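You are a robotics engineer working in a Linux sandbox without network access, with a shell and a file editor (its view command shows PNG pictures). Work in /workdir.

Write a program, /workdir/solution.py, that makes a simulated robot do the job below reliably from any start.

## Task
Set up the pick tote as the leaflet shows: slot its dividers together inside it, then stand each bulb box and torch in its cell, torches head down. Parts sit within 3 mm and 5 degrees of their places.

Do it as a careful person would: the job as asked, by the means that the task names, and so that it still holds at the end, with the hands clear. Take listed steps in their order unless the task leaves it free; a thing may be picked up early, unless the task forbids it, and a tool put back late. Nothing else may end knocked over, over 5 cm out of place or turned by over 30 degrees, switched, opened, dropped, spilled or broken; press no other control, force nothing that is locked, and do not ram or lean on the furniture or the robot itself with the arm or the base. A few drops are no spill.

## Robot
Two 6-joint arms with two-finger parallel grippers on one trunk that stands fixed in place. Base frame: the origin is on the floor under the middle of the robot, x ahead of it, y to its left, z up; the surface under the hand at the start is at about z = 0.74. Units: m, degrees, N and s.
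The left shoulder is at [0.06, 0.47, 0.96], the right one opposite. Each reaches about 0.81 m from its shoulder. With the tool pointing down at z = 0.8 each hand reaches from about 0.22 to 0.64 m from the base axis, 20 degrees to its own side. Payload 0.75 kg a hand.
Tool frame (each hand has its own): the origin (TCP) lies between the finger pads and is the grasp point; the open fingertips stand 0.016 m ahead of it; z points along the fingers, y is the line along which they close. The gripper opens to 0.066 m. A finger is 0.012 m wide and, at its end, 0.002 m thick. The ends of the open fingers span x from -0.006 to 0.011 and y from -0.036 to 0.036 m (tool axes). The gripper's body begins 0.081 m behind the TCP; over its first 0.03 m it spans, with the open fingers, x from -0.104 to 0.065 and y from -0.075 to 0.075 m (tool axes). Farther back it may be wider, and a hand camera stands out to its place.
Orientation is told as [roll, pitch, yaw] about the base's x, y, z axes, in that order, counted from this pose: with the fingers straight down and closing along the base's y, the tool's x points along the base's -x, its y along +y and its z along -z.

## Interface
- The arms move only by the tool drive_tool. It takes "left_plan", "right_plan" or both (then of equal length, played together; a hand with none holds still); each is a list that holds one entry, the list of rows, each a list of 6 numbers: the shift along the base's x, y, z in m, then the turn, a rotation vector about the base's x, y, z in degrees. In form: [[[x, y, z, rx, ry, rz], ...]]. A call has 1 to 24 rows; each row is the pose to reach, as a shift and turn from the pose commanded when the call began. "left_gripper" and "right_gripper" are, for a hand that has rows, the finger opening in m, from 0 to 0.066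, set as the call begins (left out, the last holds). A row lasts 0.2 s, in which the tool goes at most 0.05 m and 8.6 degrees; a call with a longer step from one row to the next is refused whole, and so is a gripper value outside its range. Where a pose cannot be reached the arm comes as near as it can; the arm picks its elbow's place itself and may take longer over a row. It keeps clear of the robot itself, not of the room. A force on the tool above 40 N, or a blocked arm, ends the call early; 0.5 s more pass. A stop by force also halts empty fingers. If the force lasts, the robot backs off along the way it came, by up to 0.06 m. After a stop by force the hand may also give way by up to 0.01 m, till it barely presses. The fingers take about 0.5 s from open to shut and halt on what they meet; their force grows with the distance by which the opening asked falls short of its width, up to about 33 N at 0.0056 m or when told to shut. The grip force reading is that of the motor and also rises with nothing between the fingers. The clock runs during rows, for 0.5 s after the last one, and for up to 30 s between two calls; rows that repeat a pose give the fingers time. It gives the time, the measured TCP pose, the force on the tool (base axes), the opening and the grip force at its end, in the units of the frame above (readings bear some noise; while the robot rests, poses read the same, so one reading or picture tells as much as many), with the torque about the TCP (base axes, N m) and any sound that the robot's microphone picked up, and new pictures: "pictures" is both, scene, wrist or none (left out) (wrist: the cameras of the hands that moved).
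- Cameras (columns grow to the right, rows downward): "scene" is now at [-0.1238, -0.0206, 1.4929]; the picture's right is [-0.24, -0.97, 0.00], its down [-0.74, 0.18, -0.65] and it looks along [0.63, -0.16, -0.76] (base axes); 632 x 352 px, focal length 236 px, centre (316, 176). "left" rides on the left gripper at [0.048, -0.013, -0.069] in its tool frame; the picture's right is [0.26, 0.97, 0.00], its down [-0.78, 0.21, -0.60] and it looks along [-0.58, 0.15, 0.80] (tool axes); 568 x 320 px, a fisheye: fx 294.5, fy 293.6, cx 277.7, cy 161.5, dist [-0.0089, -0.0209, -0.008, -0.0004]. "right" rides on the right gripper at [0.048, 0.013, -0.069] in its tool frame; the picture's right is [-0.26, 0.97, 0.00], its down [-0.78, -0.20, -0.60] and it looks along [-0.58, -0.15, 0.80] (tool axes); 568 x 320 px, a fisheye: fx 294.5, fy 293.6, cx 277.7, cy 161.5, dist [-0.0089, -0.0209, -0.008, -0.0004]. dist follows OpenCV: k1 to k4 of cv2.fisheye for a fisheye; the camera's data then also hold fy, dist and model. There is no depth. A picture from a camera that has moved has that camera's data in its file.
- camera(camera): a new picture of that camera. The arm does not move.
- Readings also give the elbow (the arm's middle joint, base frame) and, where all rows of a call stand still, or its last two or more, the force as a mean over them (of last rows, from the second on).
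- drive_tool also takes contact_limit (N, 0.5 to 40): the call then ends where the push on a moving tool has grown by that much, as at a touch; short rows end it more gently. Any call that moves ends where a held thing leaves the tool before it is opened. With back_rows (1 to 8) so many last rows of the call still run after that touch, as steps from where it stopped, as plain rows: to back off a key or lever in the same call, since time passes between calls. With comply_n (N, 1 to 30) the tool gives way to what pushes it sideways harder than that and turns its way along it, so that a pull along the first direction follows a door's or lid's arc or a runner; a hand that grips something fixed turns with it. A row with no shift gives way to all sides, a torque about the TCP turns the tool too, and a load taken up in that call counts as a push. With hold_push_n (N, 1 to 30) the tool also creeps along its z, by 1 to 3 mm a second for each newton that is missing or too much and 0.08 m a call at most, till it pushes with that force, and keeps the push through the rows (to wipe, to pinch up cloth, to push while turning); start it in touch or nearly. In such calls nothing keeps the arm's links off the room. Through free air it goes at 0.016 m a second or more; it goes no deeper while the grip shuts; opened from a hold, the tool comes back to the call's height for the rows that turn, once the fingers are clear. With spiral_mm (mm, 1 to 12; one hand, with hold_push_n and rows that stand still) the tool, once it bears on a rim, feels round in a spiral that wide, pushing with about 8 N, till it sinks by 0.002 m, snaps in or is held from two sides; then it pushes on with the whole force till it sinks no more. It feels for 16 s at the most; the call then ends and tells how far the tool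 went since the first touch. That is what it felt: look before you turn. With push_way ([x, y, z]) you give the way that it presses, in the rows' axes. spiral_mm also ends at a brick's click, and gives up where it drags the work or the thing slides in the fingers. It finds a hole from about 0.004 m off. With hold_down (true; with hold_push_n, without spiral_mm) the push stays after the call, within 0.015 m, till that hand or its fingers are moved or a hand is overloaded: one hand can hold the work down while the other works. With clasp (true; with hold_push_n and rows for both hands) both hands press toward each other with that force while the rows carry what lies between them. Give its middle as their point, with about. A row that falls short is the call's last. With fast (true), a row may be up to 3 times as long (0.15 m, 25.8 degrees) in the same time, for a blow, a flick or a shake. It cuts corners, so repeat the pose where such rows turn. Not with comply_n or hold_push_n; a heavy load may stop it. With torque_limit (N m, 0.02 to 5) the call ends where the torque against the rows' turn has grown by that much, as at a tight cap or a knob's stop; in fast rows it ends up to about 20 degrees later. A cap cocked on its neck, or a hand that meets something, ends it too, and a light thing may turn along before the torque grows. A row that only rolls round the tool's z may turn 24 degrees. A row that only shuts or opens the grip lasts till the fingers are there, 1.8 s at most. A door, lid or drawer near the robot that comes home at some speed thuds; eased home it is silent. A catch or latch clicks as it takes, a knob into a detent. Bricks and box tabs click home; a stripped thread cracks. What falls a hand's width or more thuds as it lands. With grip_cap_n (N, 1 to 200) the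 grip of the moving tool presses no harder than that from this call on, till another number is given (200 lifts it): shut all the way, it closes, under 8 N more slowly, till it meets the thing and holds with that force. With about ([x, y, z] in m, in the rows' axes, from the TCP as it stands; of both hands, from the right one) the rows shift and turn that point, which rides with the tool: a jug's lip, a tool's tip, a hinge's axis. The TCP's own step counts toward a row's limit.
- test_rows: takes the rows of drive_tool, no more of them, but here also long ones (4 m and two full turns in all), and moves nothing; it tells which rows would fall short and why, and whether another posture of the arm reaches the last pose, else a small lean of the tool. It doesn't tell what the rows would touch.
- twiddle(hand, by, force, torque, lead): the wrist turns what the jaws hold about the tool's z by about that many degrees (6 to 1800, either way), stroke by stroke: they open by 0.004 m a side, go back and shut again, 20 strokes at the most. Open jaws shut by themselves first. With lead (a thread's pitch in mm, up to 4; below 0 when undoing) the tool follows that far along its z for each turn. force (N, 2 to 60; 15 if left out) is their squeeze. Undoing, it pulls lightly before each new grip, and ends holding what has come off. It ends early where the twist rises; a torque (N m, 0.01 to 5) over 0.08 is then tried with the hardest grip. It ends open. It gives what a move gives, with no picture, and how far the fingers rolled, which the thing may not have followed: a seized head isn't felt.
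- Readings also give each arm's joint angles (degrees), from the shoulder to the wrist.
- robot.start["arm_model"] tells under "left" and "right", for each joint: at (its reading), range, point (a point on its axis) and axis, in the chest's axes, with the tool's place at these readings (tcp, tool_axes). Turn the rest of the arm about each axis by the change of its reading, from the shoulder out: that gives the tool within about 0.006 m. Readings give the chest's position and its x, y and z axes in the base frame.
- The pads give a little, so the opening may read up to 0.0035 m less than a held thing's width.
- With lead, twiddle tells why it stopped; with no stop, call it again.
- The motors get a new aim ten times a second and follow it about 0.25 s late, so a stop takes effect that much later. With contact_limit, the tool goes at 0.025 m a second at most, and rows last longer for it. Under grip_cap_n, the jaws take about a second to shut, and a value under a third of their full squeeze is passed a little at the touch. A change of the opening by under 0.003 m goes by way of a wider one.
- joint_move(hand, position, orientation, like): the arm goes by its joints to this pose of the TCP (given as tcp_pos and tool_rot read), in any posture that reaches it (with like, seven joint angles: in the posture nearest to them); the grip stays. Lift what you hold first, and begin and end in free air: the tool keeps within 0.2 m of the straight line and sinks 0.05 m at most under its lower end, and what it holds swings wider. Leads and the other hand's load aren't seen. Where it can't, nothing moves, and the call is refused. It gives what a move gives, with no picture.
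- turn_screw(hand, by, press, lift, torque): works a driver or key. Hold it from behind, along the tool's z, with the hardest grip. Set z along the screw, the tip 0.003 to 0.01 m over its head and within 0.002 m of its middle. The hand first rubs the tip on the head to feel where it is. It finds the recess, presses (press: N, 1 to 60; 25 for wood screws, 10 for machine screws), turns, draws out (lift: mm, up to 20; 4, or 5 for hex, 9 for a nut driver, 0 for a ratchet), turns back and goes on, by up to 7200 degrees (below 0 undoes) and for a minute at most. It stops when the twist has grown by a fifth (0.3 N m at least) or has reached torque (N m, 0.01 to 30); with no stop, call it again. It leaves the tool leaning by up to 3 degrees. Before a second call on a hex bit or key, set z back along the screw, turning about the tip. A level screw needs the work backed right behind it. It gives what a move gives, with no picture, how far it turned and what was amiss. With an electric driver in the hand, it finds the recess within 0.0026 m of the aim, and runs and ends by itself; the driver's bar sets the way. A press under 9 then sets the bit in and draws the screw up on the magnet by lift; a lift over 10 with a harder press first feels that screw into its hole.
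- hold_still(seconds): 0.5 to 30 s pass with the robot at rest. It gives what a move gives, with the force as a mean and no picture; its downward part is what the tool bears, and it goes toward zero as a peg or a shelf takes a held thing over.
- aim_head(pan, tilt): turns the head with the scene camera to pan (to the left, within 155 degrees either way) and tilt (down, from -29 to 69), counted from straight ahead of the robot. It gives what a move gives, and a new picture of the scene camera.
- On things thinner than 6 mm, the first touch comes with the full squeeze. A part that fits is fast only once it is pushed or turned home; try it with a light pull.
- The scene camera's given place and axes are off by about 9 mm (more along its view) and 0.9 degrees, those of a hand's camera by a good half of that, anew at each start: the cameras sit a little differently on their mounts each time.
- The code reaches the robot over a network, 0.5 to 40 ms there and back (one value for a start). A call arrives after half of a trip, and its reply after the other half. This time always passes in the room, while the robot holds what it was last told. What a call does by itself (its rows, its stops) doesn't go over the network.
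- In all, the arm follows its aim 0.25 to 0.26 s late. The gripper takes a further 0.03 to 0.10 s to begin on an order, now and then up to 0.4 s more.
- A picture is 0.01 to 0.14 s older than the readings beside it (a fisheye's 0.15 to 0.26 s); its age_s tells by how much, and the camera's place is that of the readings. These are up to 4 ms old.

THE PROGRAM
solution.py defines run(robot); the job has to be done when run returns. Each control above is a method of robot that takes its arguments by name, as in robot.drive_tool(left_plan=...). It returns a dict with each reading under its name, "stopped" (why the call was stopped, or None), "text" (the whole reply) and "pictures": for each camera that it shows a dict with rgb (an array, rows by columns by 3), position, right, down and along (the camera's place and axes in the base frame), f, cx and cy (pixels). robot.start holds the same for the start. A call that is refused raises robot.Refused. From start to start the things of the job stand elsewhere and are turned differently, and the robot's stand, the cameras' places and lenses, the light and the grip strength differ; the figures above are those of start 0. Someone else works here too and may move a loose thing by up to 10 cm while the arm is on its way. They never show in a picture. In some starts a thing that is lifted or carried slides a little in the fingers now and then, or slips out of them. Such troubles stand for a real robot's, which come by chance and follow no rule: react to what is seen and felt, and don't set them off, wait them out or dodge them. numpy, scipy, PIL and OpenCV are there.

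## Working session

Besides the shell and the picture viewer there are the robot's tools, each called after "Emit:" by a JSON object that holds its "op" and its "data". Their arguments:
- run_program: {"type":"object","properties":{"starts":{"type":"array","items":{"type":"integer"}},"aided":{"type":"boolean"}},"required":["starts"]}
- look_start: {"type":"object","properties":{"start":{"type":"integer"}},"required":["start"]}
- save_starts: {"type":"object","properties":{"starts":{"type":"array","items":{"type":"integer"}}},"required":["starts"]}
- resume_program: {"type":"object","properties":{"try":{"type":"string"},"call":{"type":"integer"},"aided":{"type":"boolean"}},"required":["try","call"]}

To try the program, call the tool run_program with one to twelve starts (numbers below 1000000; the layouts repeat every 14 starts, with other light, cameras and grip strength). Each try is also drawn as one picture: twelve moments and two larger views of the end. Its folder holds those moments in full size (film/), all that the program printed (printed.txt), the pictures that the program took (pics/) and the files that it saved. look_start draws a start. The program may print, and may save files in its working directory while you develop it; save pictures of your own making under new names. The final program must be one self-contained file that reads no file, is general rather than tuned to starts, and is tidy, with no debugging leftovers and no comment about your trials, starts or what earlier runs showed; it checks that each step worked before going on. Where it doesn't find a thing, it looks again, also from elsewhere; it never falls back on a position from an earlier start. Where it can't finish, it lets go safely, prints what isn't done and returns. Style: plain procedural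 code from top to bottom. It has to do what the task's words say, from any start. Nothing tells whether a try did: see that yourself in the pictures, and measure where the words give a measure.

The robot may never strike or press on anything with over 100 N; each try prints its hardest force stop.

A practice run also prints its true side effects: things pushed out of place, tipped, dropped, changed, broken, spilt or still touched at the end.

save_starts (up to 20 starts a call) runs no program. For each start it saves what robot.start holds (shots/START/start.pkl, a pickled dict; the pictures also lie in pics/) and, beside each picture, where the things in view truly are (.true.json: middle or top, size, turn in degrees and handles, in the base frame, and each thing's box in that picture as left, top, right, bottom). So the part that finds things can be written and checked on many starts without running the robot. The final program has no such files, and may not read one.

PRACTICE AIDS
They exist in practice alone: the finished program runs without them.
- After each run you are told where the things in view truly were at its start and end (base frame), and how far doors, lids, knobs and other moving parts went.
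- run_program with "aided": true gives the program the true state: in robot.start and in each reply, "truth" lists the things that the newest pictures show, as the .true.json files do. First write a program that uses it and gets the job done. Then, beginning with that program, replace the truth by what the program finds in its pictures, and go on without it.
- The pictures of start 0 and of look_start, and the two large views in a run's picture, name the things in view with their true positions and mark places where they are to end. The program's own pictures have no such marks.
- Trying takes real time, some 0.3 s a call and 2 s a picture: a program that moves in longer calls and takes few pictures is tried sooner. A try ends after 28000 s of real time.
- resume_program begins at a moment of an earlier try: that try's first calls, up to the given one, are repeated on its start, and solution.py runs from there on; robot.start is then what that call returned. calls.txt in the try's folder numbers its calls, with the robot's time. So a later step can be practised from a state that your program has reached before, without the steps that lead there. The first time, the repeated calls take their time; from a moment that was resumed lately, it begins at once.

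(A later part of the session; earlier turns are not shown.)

View /workdir/view/s0.png

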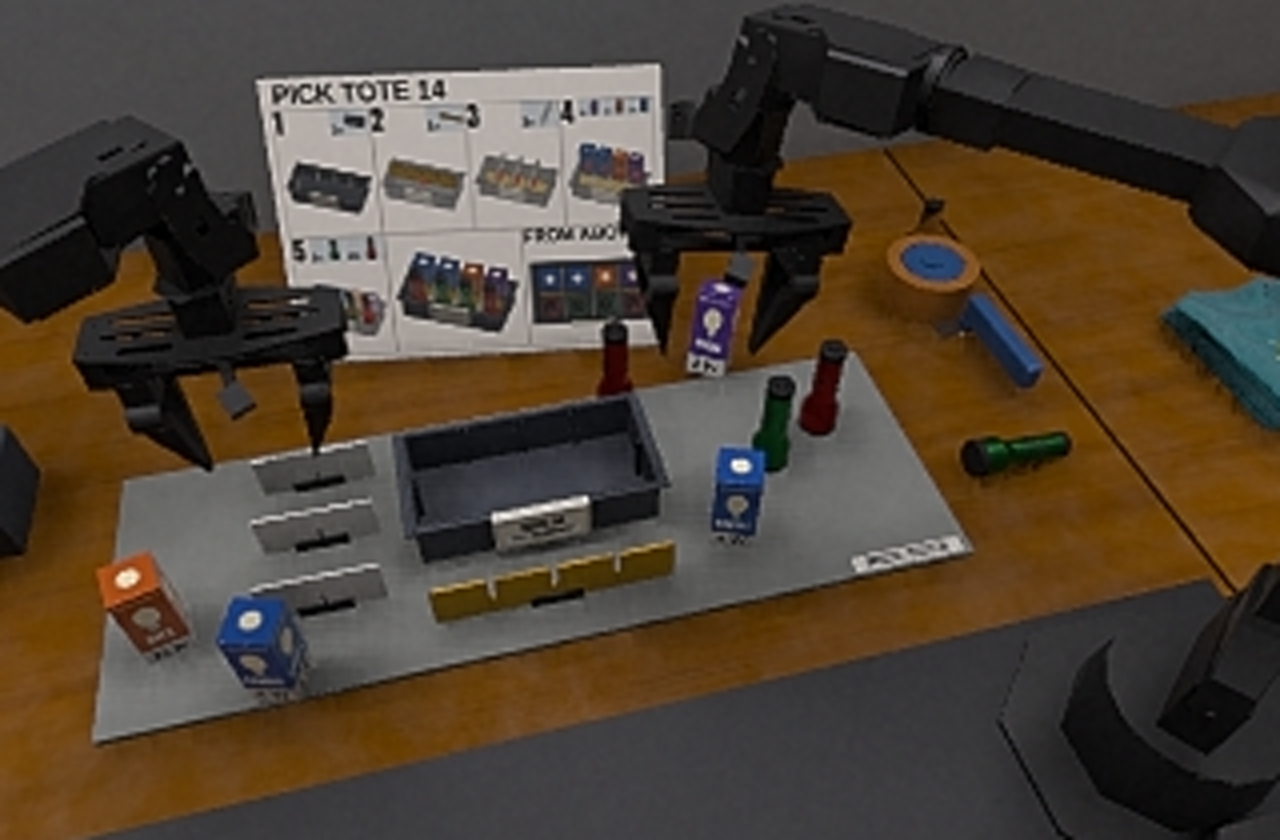

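```bash
cd /workdir; python3 - <<'E'
import pickle,cv2,numpy as np
ims=[]
for s in range(14):
    d=pickle.load(open(f'/workdir/shots/{s}/start.pkl','rb'))
    im=d['pictures']['scene']['rgb'][...,::-1].copy()
    im=cv2.resize(im[40:300,100:540],None,fx=2,fy=2,interpolation=cv2.INTER_CUBIC)
    cv2.putText(im,str(s),(10,30),0,1,(0,255,255),2)
    ims.append(im)
ims+= [np.zeros_like(ims[0])]*2
for k in range(4):
    a=ims[4*k:4*k+4]
    cv2.imwrite(f'view/m{k}.png',np.vstack([np.hstack(a[:2]),np.hstack(a[2:])]))
E
```

```text
(no output)
```

View /workdir/view/m0.png

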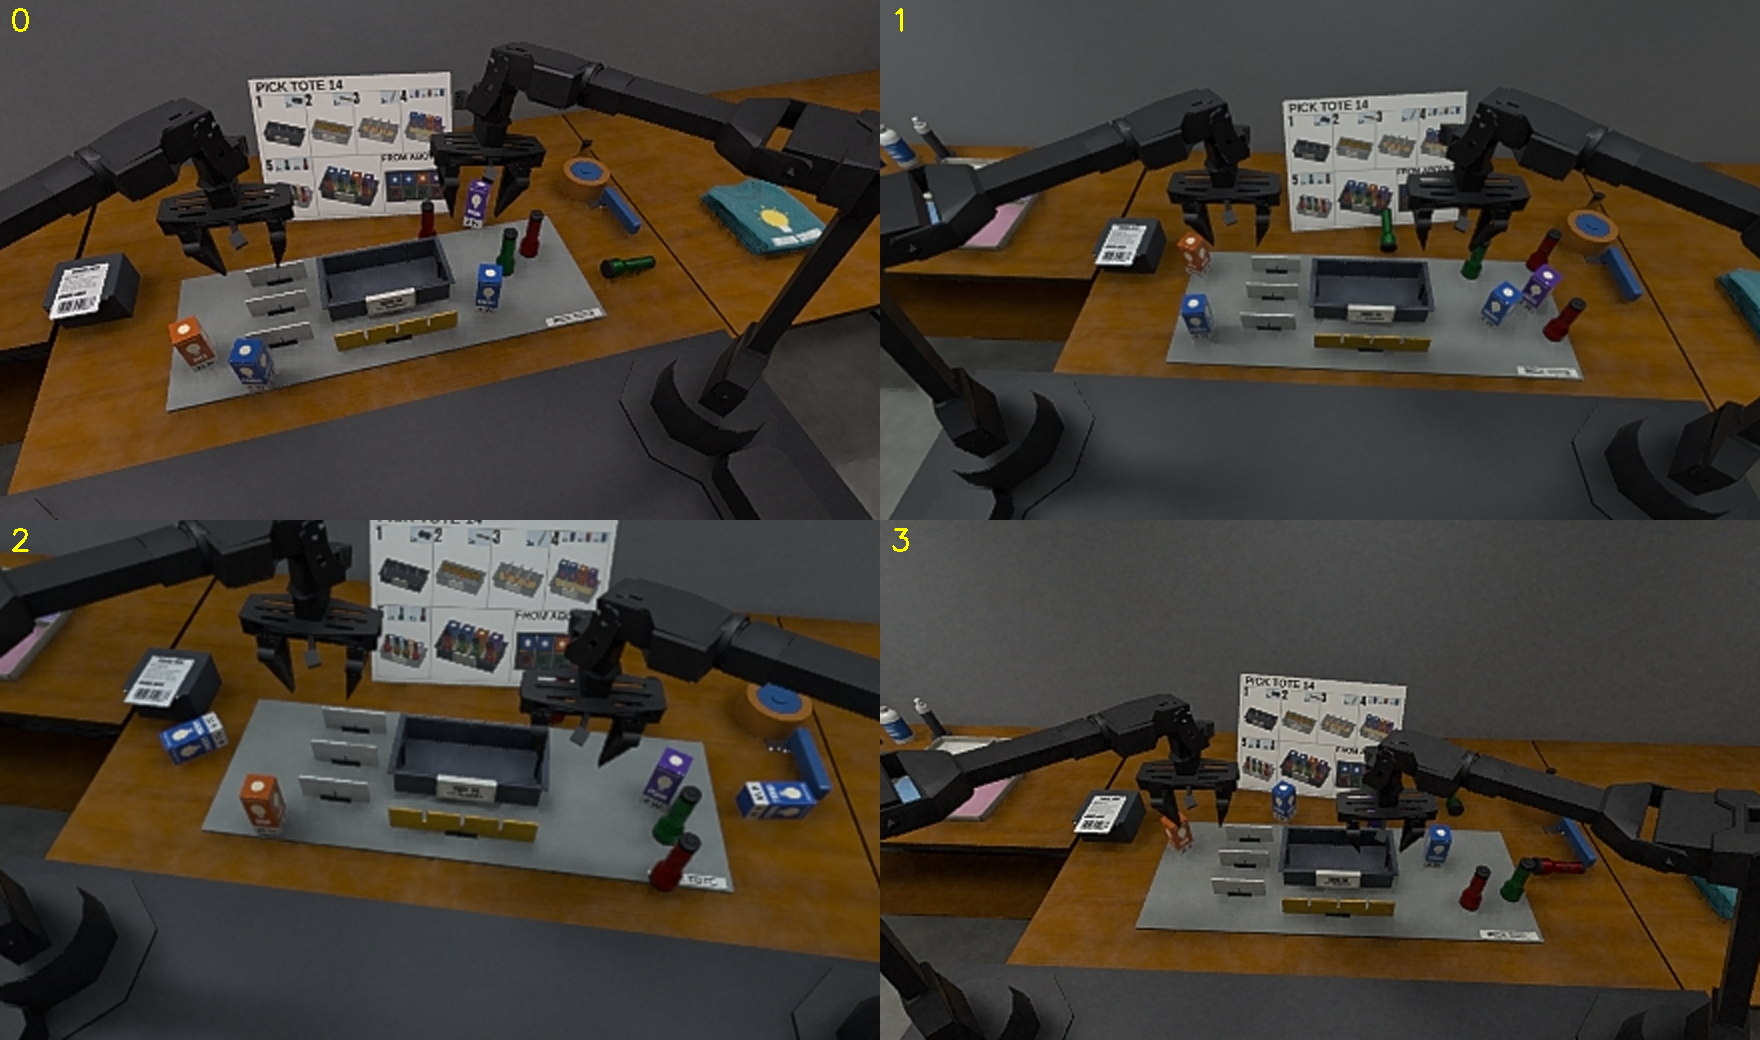

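View /workdir/view/m1.png

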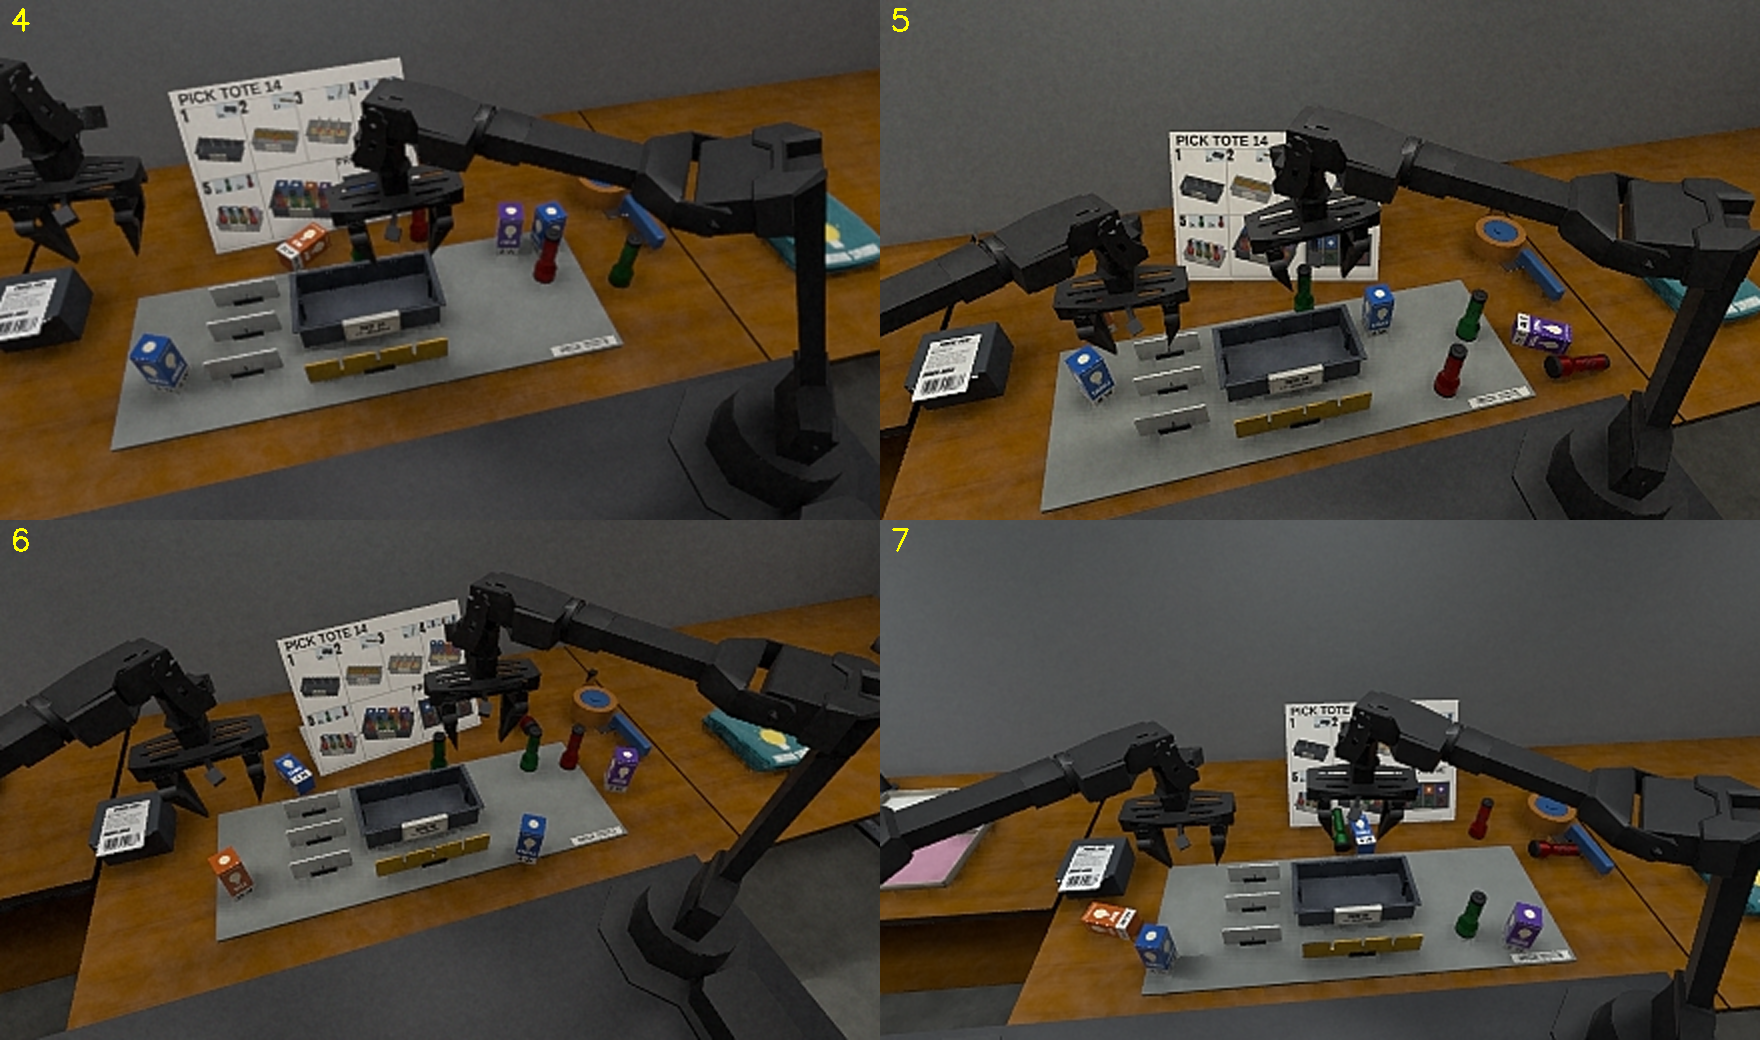

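View /workdir/view/m2.png

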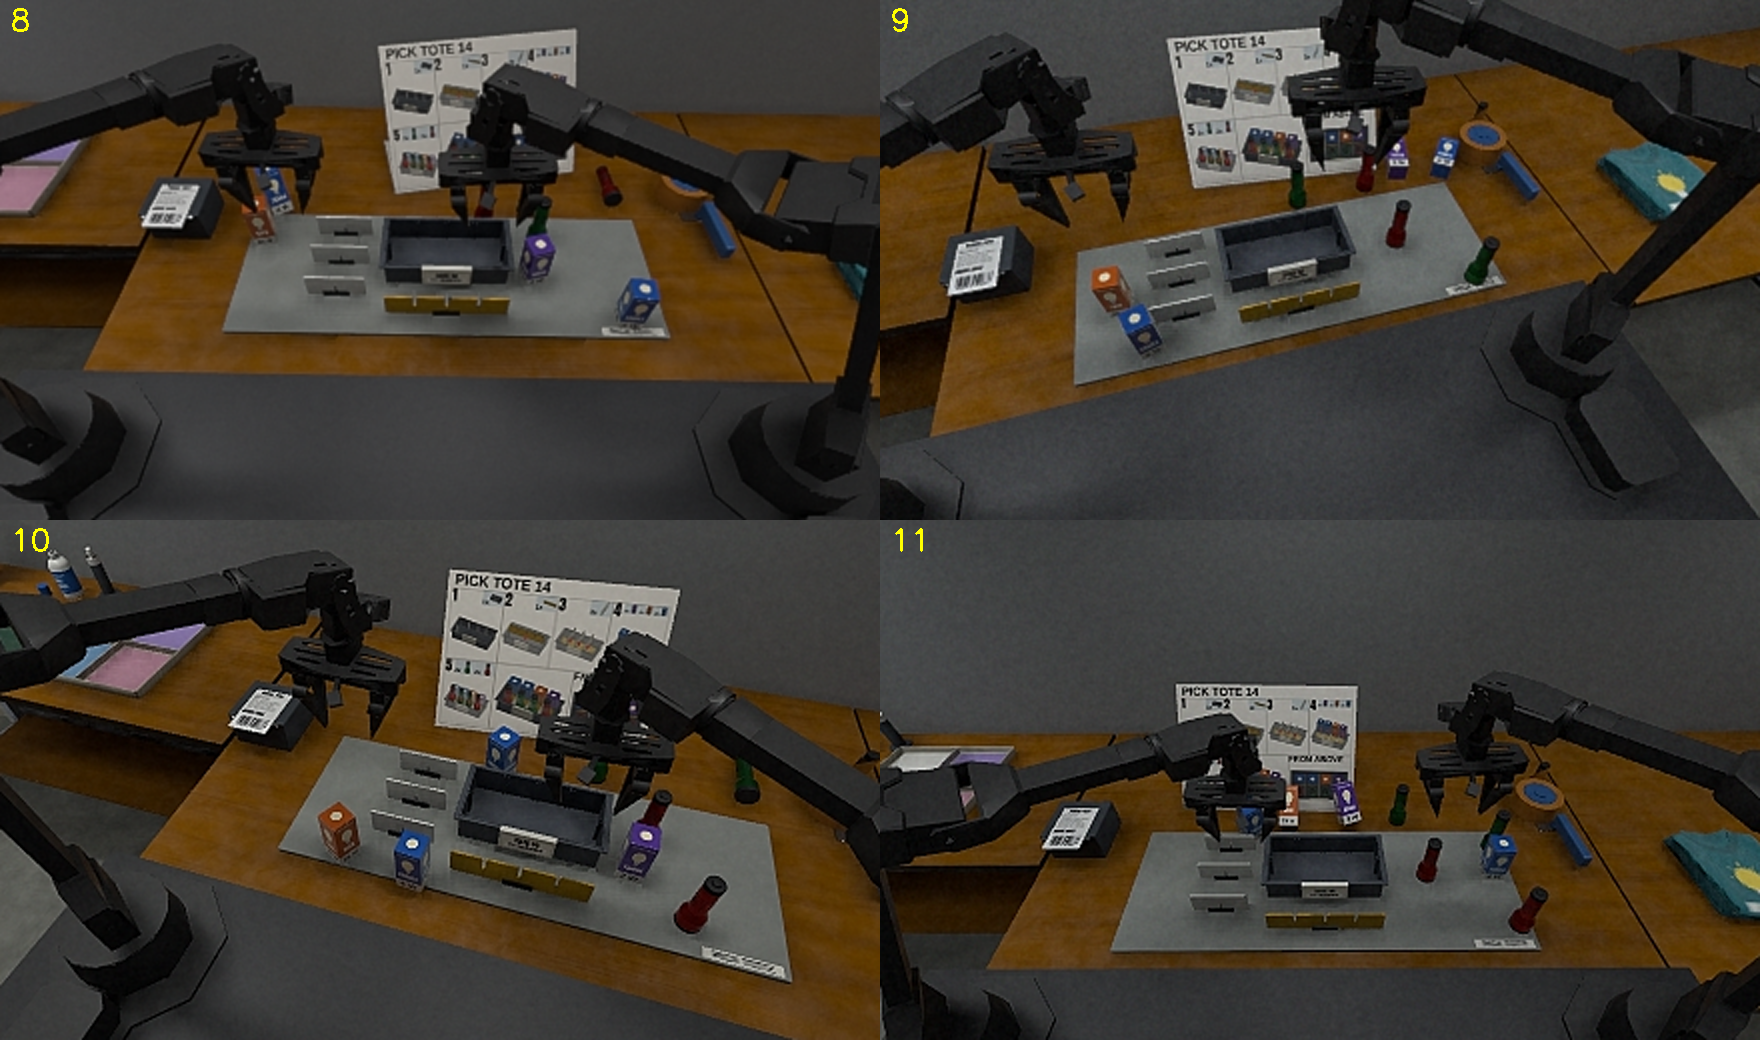

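View /workdir/view/m3.png

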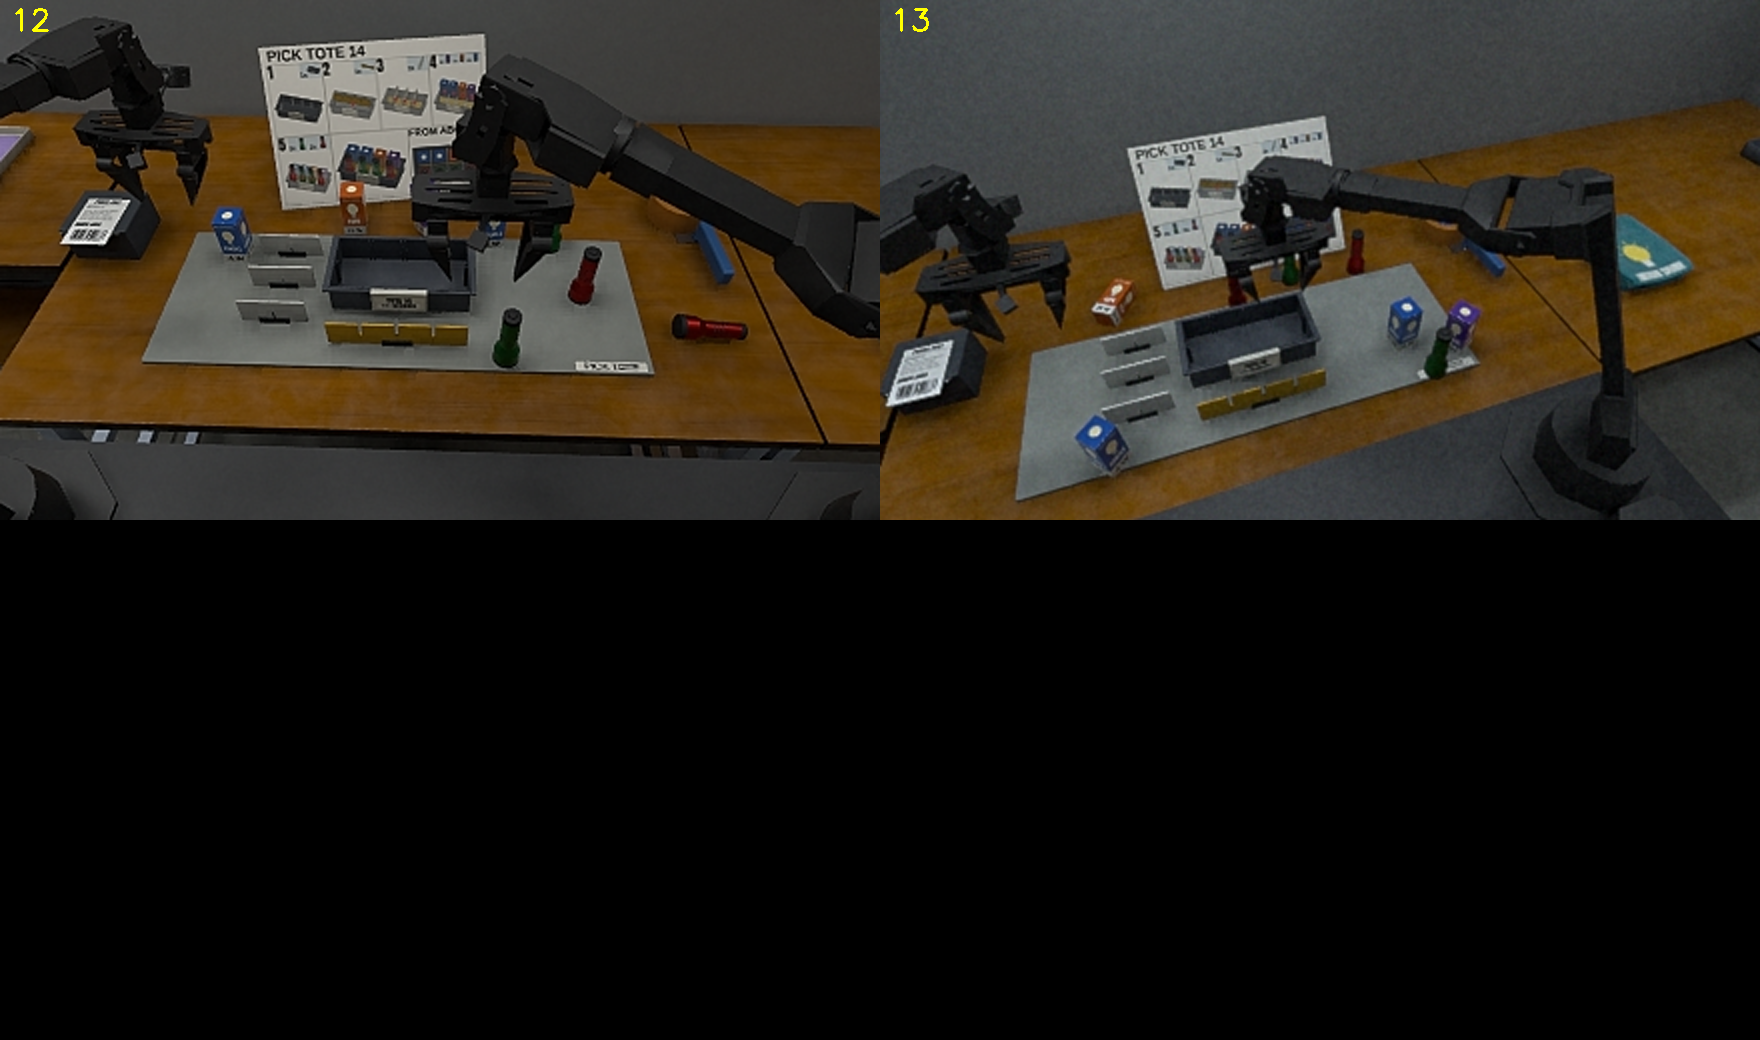

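```bash
cd /workdir; cat > solution.py <<'E'
import numpy as np, pickle, time, os
from scipy.spatial.transform import Rotation as Rot
R0=np.diag([-1.,1,-1])
def rmat(rpy): return Rot.from_euler('xyz',rpy,degrees=True).as_matrix()@R0
def run(robot):
    log=[]
    st=robot.start
    print(os.getcwd(), os.cpu_count(), [m for m in dir(robot) if not m.startswith('_')])
    def rec(r,tag):
        nonlocal st
        log.append((tag,r))
        if 'left_tcp_pos' in r: st=r
        return r
    def go(h,p,rpy,**k):
        R=rmat(rpy)
        d=np.array(p)-st[h+'_tcp_pos']
        rv=Rot.from_matrix(R@rmat(st[h+'_tool_rot']).T).as_rotvec(degrees=True)
        n=int(max(1,np.ceil(np.linalg.norm(d)/0.04),np.ceil(np.linalg.norm(rv)/8)))
        rows=[list(np.r_[d,rv]*(i+1)/n) for i in range(n)]
        t=time.time()
        r=rec(robot.drive_tool(**{h+'_plan':[rows]},**k),'go')
        print(h,p,rpy,'->',r[h+'_tcp_pos'],r[h+'_tool_rot'],r[h+'_contact_force'],r['stopped'],round(time.time()-t,2),r['time_s'])
        return r
    def pic(c):
        t=time.time()
        r=rec(robot.camera(camera=c),'pic'); print('pic',round(time.time()-t,2),list(r.keys())[:30] if len(log)<4 else '')
    r=go('left',[0.30,0.35,1.05],[0,0,0]); print(r['text'])
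    go('right',[0.30,-0.35,1.05],[0,0,0])
    r=rec(robot.aim_head(pan=-5,tilt=48),'head'); print(r['text'])
    go('right',[0.50,-0.13,1.00],[0,-40,0]); pic('right')
    go('right',[0.58,-0.05,0.97],[0,-40,0]); pic('right')
    go('right',[0.58,-0.22,0.97],[0,-40,0]); pic('right')
    go('right',[0.42,-0.08,0.95],[0,0,0]); pic('right')
    go('right',[0.42,-0.08,0.87],[0,0,0]); pic('right')
    go('right',[0.46,-0.08,0.87],[0,25,0]); pic('right')
    go('right',[0.42,-0.16,0.84],[0,0,0]); pic('right')
    go('right',[0.42,-0.08,0.90],[0,0,0])
    go('right',[0.46,-0.05,0.87],[0,0,90]); pic('right')
    go('right',[0.46,-0.02,0.83],[0,0,90]); pic('right')
    go('right',[0.343,-0.08,0.90],[0,0,90]); pic('right')
    go('right',[0.343,-0.08,0.83],[0,0,90]); pic('right')
    go('right',[0.33,-0.08,0.90],[0,0,0])
    go('right',[0.33,-0.08,0.83],[0,-10,0]); pic('right')
    go('right',[0.33,-0.08,0.95],[0,0,0])
    go('right',[0.42,-0.33,0.95],[0,0,0]); pic('right')
    go('left',[0.43,0.125,0.95],[0,0,0]); pic('left')
    go('left',[0.45,0.125,0.83],[0,0,0]); pic('left')
    go('left',[0.45,0.125,0.93],[0,0,0])
    go('left',[0.458,0.125,0.88],[0,0,-90]); pic('left')
    go('left',[0.458,0.125,0.88],[0,0,-90],left_gripper=0.0); pic('left')
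    r=robot.test_rows(left_plan=[[[0.3,0,0,0,0,0]]]); print(r)
    pickle.dump(log,open('log.pkl','wb'))
E
```

```text
(no output)
```

Emit:
{"op": "run_program", "data": {"starts": [0], "aided": true}}

```text
start 0: the program ran to its end; ended at 39 s after 42 calls; force stops 0; side effects: none; picture: runs/003_start0/film.png
truly, at the start (base frame, m): long divider middle [0.343, -0.08, 0.774], turned -90.0 degrees; short divider middle [0.383, 0.125, 0.774], turned -90.0 degrees; short divider middle [0.458, 0.125, 0.774], turned -90.0 degrees; short divider middle [0.533, 0.125, 0.774], turned -90.0 degrees; candle bulb box middle [0.379, -0.261, 0.796], turned 159.0 degrees; candle bulb box middle [0.32, 0.166, 0.796], turned -107.0 degrees; oven bulb box middle [0.385, 0.263, 0.796], turned -165.0 degrees; fridge bulb box middle [0.618, -0.317, 0.792], turned -123.0 degrees; red pocket torch middle [0.491, -0.394, 0.805], turned 166.0 degrees; green pocket torch middle [0.455, -0.326, 0.805], turned -179.0 degrees; green pocket torch middle [0.397, -0.579, 0.757], turned 155.0 degrees; red pocket torch middle [0.569, -0.191, 0.805], turned -176.0 degrees; pick tote middle [0.466, -0.08, 0.777], turned -90.0 degrees; tote kit board middle [0.443, -0.08, 0.751], turned -90.0 degrees
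truly, at the end (base frame, m): long divider middle [0.343, -0.08, 0.774], turned -90.0 degrees; short divider middle [0.383, 0.125, 0.774], turned -90.0 degrees; short divider middle [0.458, 0.125, 0.774], turned -90.0 degrees; short divider middle [0.533, 0.125, 0.774], turned -90.0 degrees; candle bulb box middle [0.379, -0.261, 0.796], turned 159.0 degrees; candle bulb box middle [0.32, 0.166, 0.796], turned -107.0 degrees; oven bulb box middle [0.385, 0.263, 0.796], turned -165.0 degrees; fridge bulb box middle [0.618, -0.317, 0.792], turned -123.0 degrees; red pocket torch middle [0.491, -0.394, 0.805], turned 166.0 degrees; green pocket torch middle [0.455, -0.326, 0.805], turned -179.0 degrees; green pocket torch middle [0.397, -0.579, 0.757], turned 155.0 degrees; red pocket torch middle [0.569, -0.191, 0.805], turned -176.0 degrees; pick tote middle [0.466, -0.08, 0.777], turned -90.0 degrees; tote kit board middle [0.443, -0.08, 0.751], turned -90.0 degrees; shipping label middle [0.543, 0.465, 0.815], turned -90.0 degrees; label feeder middle [0.569, 0.465, 0.777], turned -90.0 degrees
 'row 1 (row 1: the arm is stretched; short by 0.217 m and 0.0 degrees; no clear posture reaches the last pose from here)', 'truth': [{'name': 'long divider', 'centre': [0.343, -0.08, 0.774], 'size': [0.223, 0.003, 0.05], 'yaw': -90.0, 'tilt': 0, 'foot_top_z': [0.749, 0.799]}, {'name': 'short divider', 'centre': [0.383, 0.125, 0.774], 'size': [0.11, 0.003, 0.05], 'yaw': -90.0, 'tilt': 0, 'foot_top_z': [0.749, 0.799]}, {'name': 'short divider', 'centre': [0.458, 0.125, 0.774], 'size': [0.11, 0.003, 0.05], 'yaw': -90.0, 'tilt': 0, 'foot_top_z': [0.749, 0.799]}, {'name': 'short divider', 'centre': [0.533, 0.125, 0.774], 'size': [0.11, 0.003, 0.05], 'yaw': -90.0, 'tilt': 0, 'foot_top_z':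 [0.749, 0.799]}, {'name': 'candle bulb box', 'centre': [0.379, -0.261, 0.796], 'size': [0.042, 0.042, 0.095], 'yaw': 159.0, 'tilt': 0, 'foot_top_z': [0.749, 0.844]}, {'name': 'candle bulb box', 'centre': [0.32, 0.166, 0.796], 'size': [0.042, 0.042, 0.095], 'yaw': -107.0, 'tilt': 0, 'foot_top_z': [0.749, 0.844]}, {'name': 'oven bulb box', 'centre': [0.385, 0.263, 0.796], 'size': [0.042, 0.042, 0.095], 'yaw': -165.0, 'tilt': 0, 'foot_top_z': [0.749, 0.844]}, {'name': 'fridge bulb box', 'centre': [0.618, -0.317, 0.792], 'size': [0.042, 0.042, 0.095], 'yaw': -123.0, 'tilt': 19, 'foot_top_z': [0.74, 0.843]}, {'name': 'red pocket torch', 'centre': [0.491, -0.394, 0.805], 'size': [0.041, 0.041, 0.113], 'yaw': 166.0, 'tilt': 0, 'foot_top_z': [0.749, 0.862]}, {'name': 'green pocket torch', 'centre': [0.455, -0.326, 0.805], 'size': [0.041, 0.041, 0.113], 'yaw': -179.0, 'tilt': 0, 'foot_top_z': [0.749, 0.862]}, {'name': 'green pocket torch', 'centre': [0.397, -0.579, 0.757], 'size': [0.041, 0.041, 0.113], 'yaw': 155.0, 'tilt': 95, 'foot_top_z': [0.73, 0.785]}, {'name': 'red pocket torch', 'centre': [0.569, -0.191, 0.805], 'size': [0.041, 0.041, 0.113], 'yaw': -176.0, 'tilt': 0, 'foot_top_z': [0.749, 0.862]}, {'name': 'pick tote', 'centre': [0.466, -0.08, 0.777], 'size': [0.249, 0.132, 0.057], 'yaw': -90.0, 'tilt': 0, 'foot_top_z': [0.749, 0.806]}, {'name': 'tote kit board', 'centre': [0.443, -0.08, 0.751], 'size': [0.8, 0.29, 0.023], 'yaw': -90.0, 'tilt': 0, 'foot_top_z': [0.74, 0.763]}, {'name': 'shipping label', 'centre': [0.543, 0.465, 0.815], 'size': [0.076, 0.114, 0.0], 'yaw': -90.0, 'tilt': 0, 'foot_top_z': [0.814, 0.816]}, {'name': 'label feeder', 'centre': [0.569, 0.465, 0.777], 'size': [0.12, 0.118, 0.075], 'yaw': -90.0, 'tilt': 0, 'foot_top_z': [0.74, 0.815]}], 'pictures':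 {}}
```

```bash
cd /workdir; ls -R runs/003_start0 | head -80; cut -c1-400 runs/003_start0/printed.txt | head -120; head -5 runs/003_start0/calls.txt | cut -c1-300
```

```text
runs/003_start0:
calls.txt
film
film.png
log.pkl
pics
printed.txt
solution.py

runs/003_start0/film:
00_0s.png
01_4s.png
02_4s.png
03_10s.png
04_15s.png
05_21s.png
06_21s.png
07_26s.png
08_33s.png
09_38s.png
10_38s.png
11_39s.png

runs/003_start0/pics:
000_left.json
000_left.png
000_right.json
000_right.png
000_scene.json
000_scene.png
003_scene.json
003_scene.png
005_right.json
005_right.png
007_right.json
007_right.png
010_right.json
010_right.png
012_right.json
012_right.png
014_right.json
014_right.png
016_right.json
016_right.png
019_right.json
019_right.png
022_right.json
022_right.png
025_right.json
025_right.png
027_right.json
027_right.png
029_right.json
029_right.png
033_right.json
033_right.png
036_right.json
036_right.png
039_left.json
039_left.png
041_left.json
041_left.png
045_left.json
045_left.png
047_left.json
047_left.png
/workdir/runs/003_start0 2 ['Refused', 'start']
left [0.3, 0.35, 1.05] [0, 0, 0] -> [0.3029, 0.3481, 1.0544] [-0.5, 0.0, 0.1] [4.0, -1.9, 2.1] None 0.93 2.0
time_s: 2.0
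left_tcp_pos: [0.3029, 0.3481, 1.0544]
left_tool_rot: [-0.5, 0.0, 0.1]
left_contact_force: [4.0, -1.9, 2.1]
left_moment: [0.01, -0.06, 0.12]
left_grip_width: 0.066
left_gripper_force: 0.1
left_joint angles: [26.3, -16.6, 0.0, 108.5, 0.5, 87.9, 26.3]
left_elbow: [0.0339, 0.483, 1.2647]
right_tcp_pos: [0.3598, -0.2139, 1.0313]
right_tool_rot: [-0.9, 0.9, 0.3]
right_contact_force: [-1.6, -1.0, 0.3]
right_moment: [-0.1, 0.03, 0.0]
right_grip_width: 0.066
right_gripper_force: 0.1
right_joint angles: [40.6, 7.7, 0.0, 85.8, -0.1, 87.8, 40.2]
right_elbow: [0.135, -0.4051, 1.2489]
left joints allow a turn about the tool's z of: [200.0, -150.0]
chest position: [0.0, -0.0001, 0.96]
chest axes: [[1.0, 0.0, 0.0], [0.0, 1.0, 0.0], [0.0, 0.0, 1.0]]
head pan, tilt: [-13.9, 49.6]
right [0.3, -0.35, 1.05] [0, 0, 0] -> [0.3019, -0.3476, 1.0529] [0.2, -0.4, 0.0] [3.3, 2.5, 1.6] None 0.68 3.3
time_s: 4.4
left_tcp_pos: [0.3019, 0.3484, 1.0543]
left_tool_rot: [-0.6, 0.1, 0.0]
left_contact_force: [3.5, -3.0, 2.6]
left_moment: [0.04, -0.02, 0.06]
left_grip_width: 0.066
left_gripper_force: 0.0
left_joint angles: [26.3, -16.8, 0.0, 108.8, 0.6, 87.9, 26.2]
left_elbow: [0.0329, 0.483, 1.2641]
right_tcp_pos: [0.3009, -0.3478, 1.0525]
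right_tool_rot: [0.2, -0.3, 0.1]
right_contact_force: [4.1, 3.3, 2.8]
right_moment: [0.01, -0.07, -0.12]
right_grip_width: 0.066
right_gripper_force: 0.0
right_joint angles: [26.8, -17.0, 0.0, 109.3, 0.1, 87.4, 26.7]
right_elbow: [0.033, -0.4841, 1.2642]
chest position: [0.0, -0.0001, 0.96]
chest axes: [[1.0, 0.0, 0.0], [0.0, 1.0, 0.0], [0.0, 0.0, 1.0]]
head pan, tilt: [-5.1, 48.0]
right [0.5, -0.13, 1.0] [0, -40, 0] -> [0.4963, -0.1372, 0.9928] [-0.9, -39.2, 0.9] [-3.5, -5.2, -0.9] None 0.95 6.6
pic 1.0 
right [0.58, -0.05, 0.97] [0, -40, 0] -> [0.583, -0.0484, 0.9624] [-0.7, -39.9, 0.2] [-3.9, -4.3, -0.4] None 0.69 8.1
pic 0.77 
right [0.58, -0.22, 0.97] [0, -40, 0] -> [0.5782, -0.2155, 0.9667] [0.8, -39.5, -0.7] [6.1, 3.8, -0.6] None 0.66 9.7
pic 0.85 
right [0.42, -0.08, 0.95] [0, 0, 0] -> [0.4212, -0.0848, 0.9626] [-0.1, -1.4, -0.3] [-6.4, -7.3, -1.9] None 0.79 11.4
pic 0.78 
right [0.42, -0.08, 0.87] [0, 0, 0] -> [0.4227, -0.0788, 0.8755] [0.6, -0.5, -0.5] [0.5, 0.1, 1.3] None 0.51 12.6
pic 0.85 
right [0.46, -0.08, 0.87] [0, 25, 0] -> [0.4449, -0.0801, 0.859] [-0.9, 19.8, -0.5] [-0.6, -0.5, 0.3] None 0.59 14.0
pic 0.8 
right [0.42, -0.16, 0.84] [0, 0, 0] -> [0.4188, -0.1565, 0.8443] [1.0, 0.0, 1.2] [4.5, 4.5, -1.9] None 0.61 15.4
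pic 0.83 
right [0.42, -0.08, 0.9] [0, 0, 0] -> [0.4221, -0.084, 0.9026] [-0.3, -0.6, -0.4] [-6.5, -7.7, -0.8] None 0.49 16.6
right [0.46, -0.05, 0.87] [0, 0, 90] -> [0.4581, -0.0467, 0.8704] [1.9, 0.0, 89.7] [-9.9, -9.1, -0.7] None 1.18 19.5
pic 1.06 
right [0.46, -0.02, 0.83] [0, 0, 90] -> [0.4611, -0.027, 0.8132] [1.0, 1.2, 90.5] [5.5, 4.3, -3.1] None 0.48 20.7
pic 0.85 
right [0.343, -0.08, 0.9] [0, 0, 90] -> [0.3477, -0.074, 0.9142] [-1.3, -1.0, 90.1] [3.9, 5.1, 0.4] None 0.64 22.2
pic 0.88 
right [0.343, -0.08, 0.83] [0, 0, 90] -> [0.3393, -0.0852, 0.835] [0.0, 0.3, 89.6] [-2.5, -3.2, 0.7] None 0.52 23.4
pic 0.85 
right [0.33, -0.08, 0.9] [0, 0, 0] -> [0.3312, -0.0807, 0.8872] [-2.8, 0.1, 0.3] [1.3, 0.7, -2.9] None 1.22 26.4
right [0.33, -0.08, 0.83] [0, -10, 0] -> [0.3308, -0.0763, 0.842] [1.0, -10.4, -0.1] [2.7, 3.6, -0.1] None 0.56 27.4
pic 0.73 
right [0.33, -0.08, 0.95] [0, 0, 0] -> [0.3276, -0.0791, 0.9382] [-0.9, 0.2, -0.3] [-0.5, 0.5, -2.2] None 0.49 28.5
right [0.42, -0.33, 0.95] [0, 0, 0] -> [0.4226, -0.327, 0.9599] [1.2, 0.1, 0.0] [5.6, 2.9, 0.7] None 0.82 30.7
pic 0.84 
left [0.43, 0.125, 0.95] [0, 0, 0] -> [0.428, 0.1291, 0.946] [0.3, 0.1, 0.0] [-5.5, 5.4, -1.3] None 0.88 32.9
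pic 0.94 
left [0.45, 0.125, 0.83] [0, 0, 0] -> [0.4485, 0.1213, 0.8369] [-0.1, -0.5, 0.1] [-0.6, -1.0, 2.5] None 0.6 34.0
pic 0.74 
left [0.45, 0.125, 0.93] [0, 0, 0] -> [0.4478, 0.1272, 0.9092] [1.3, 1.5, 0.1] [0.4, 0.2, -3.3] None 0.54 35.2
left [0.458, 0.125, 0.88] [0, 0, -90] -> [0.4587, 0.1235, 0.8939] [-3.2, -1.0, -89.7] [-7.2, 6.3, -0.8] None 1.18 38.2
pic 0.93 
left [0.458, 0.125, 0.88] [0, 0, -90] -> [0.4612, 0.1277, 0.8723] [-0.6, 0.3, -90.5] [7.6, -6.3, -0.6] None 0.61 39.2
pic 0.75 
{'stopped': None, 'text': 'left hand would fall short: row 1 (row 1: the arm is stretched; short by 0.217 m and 0.0 degrees; no clear posture reaches the last pose from here)', 'left hand would fall short': 'row 1 (row 1: the arm is stretched; short by 0.217 m and 0.0 degrees; no clear posture reaches the last pose from here)', 'truth': [{'name': 'long divider', 'centre': [0.343, -0.08, 0.774], 's
1 2.0 s drive_tool
2 3.3 s drive_tool
3 4.4 s aim_head
4 6.6 s drive_tool
5 6.6 s camera
```

```bash
cd /workdir; cat > mont.py <<'E'
import sys,cv2,numpy as np,os
def mont(files,out,cols=2,scale=1.6,rot=False,gamma=1.0):
    ims=[]
    for f in files:
        im=cv2.imread(f)
        if rot: im=im[::-1,::-1]
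        if gamma!=1: im=(255*(im/255.)**gamma).astype(np.uint8)
        im=cv2.resize(im,None,fx=scale,fy=scale,interpolation=cv2.INTER_CUBIC)
        cv2.putText(im,os.path.basename(f)[:-4],(5,18),0,0.6,(0,255,255),1)
        ims.append(im)
    h=max(i.shape[0] for i in ims);w=max(i.shape[1] for i in ims)
    ims=[cv2.copyMakeBorder(i,0,h-i.shape[0],0,w-i.shape[1],0) for i in ims]
    while len(ims)%cols: ims.append(np.zeros_like(ims[0]))
    cv2.imwrite(out,np.vstack([np.hstack(ims[i:i+cols]) for i in range(0,len(ims),cols)]))
if __name__=='__main__':
    import argparse,glob
    a=argparse.ArgumentParser();a.add_argument('d');a.add_argument('n',nargs='+');a.add_argument('-o',default='view/a.png');a.add_argument('-c',type=int,default=2);a.add_argument('-s',type=float,default=1.5);a.add_argument('-r',action='store_true');a.add_argument('-g',type=float,default=1.0)
    a=a.parse_args()
    fs=[]
    for n in a.n: fs+=sorted(glob.glob(f'{a.d}/{n}*.png'))
    mont(fs,a.o,a.c,a.s,a.r,a.g)
E
python3 mont.py runs/003_start0/pics 005 007 010 -r -s 2 -c 1 -o view/a.png
python3 mont.py runs/003_start0/pics 012 014 016 019 022 025 -r -g 0.7 -o view/b.png
python3 mont.py runs/003_start0/pics 029 033 036 041 045 047 -r -g 0.7 -o view/c.png
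```

```text
(no output)
```

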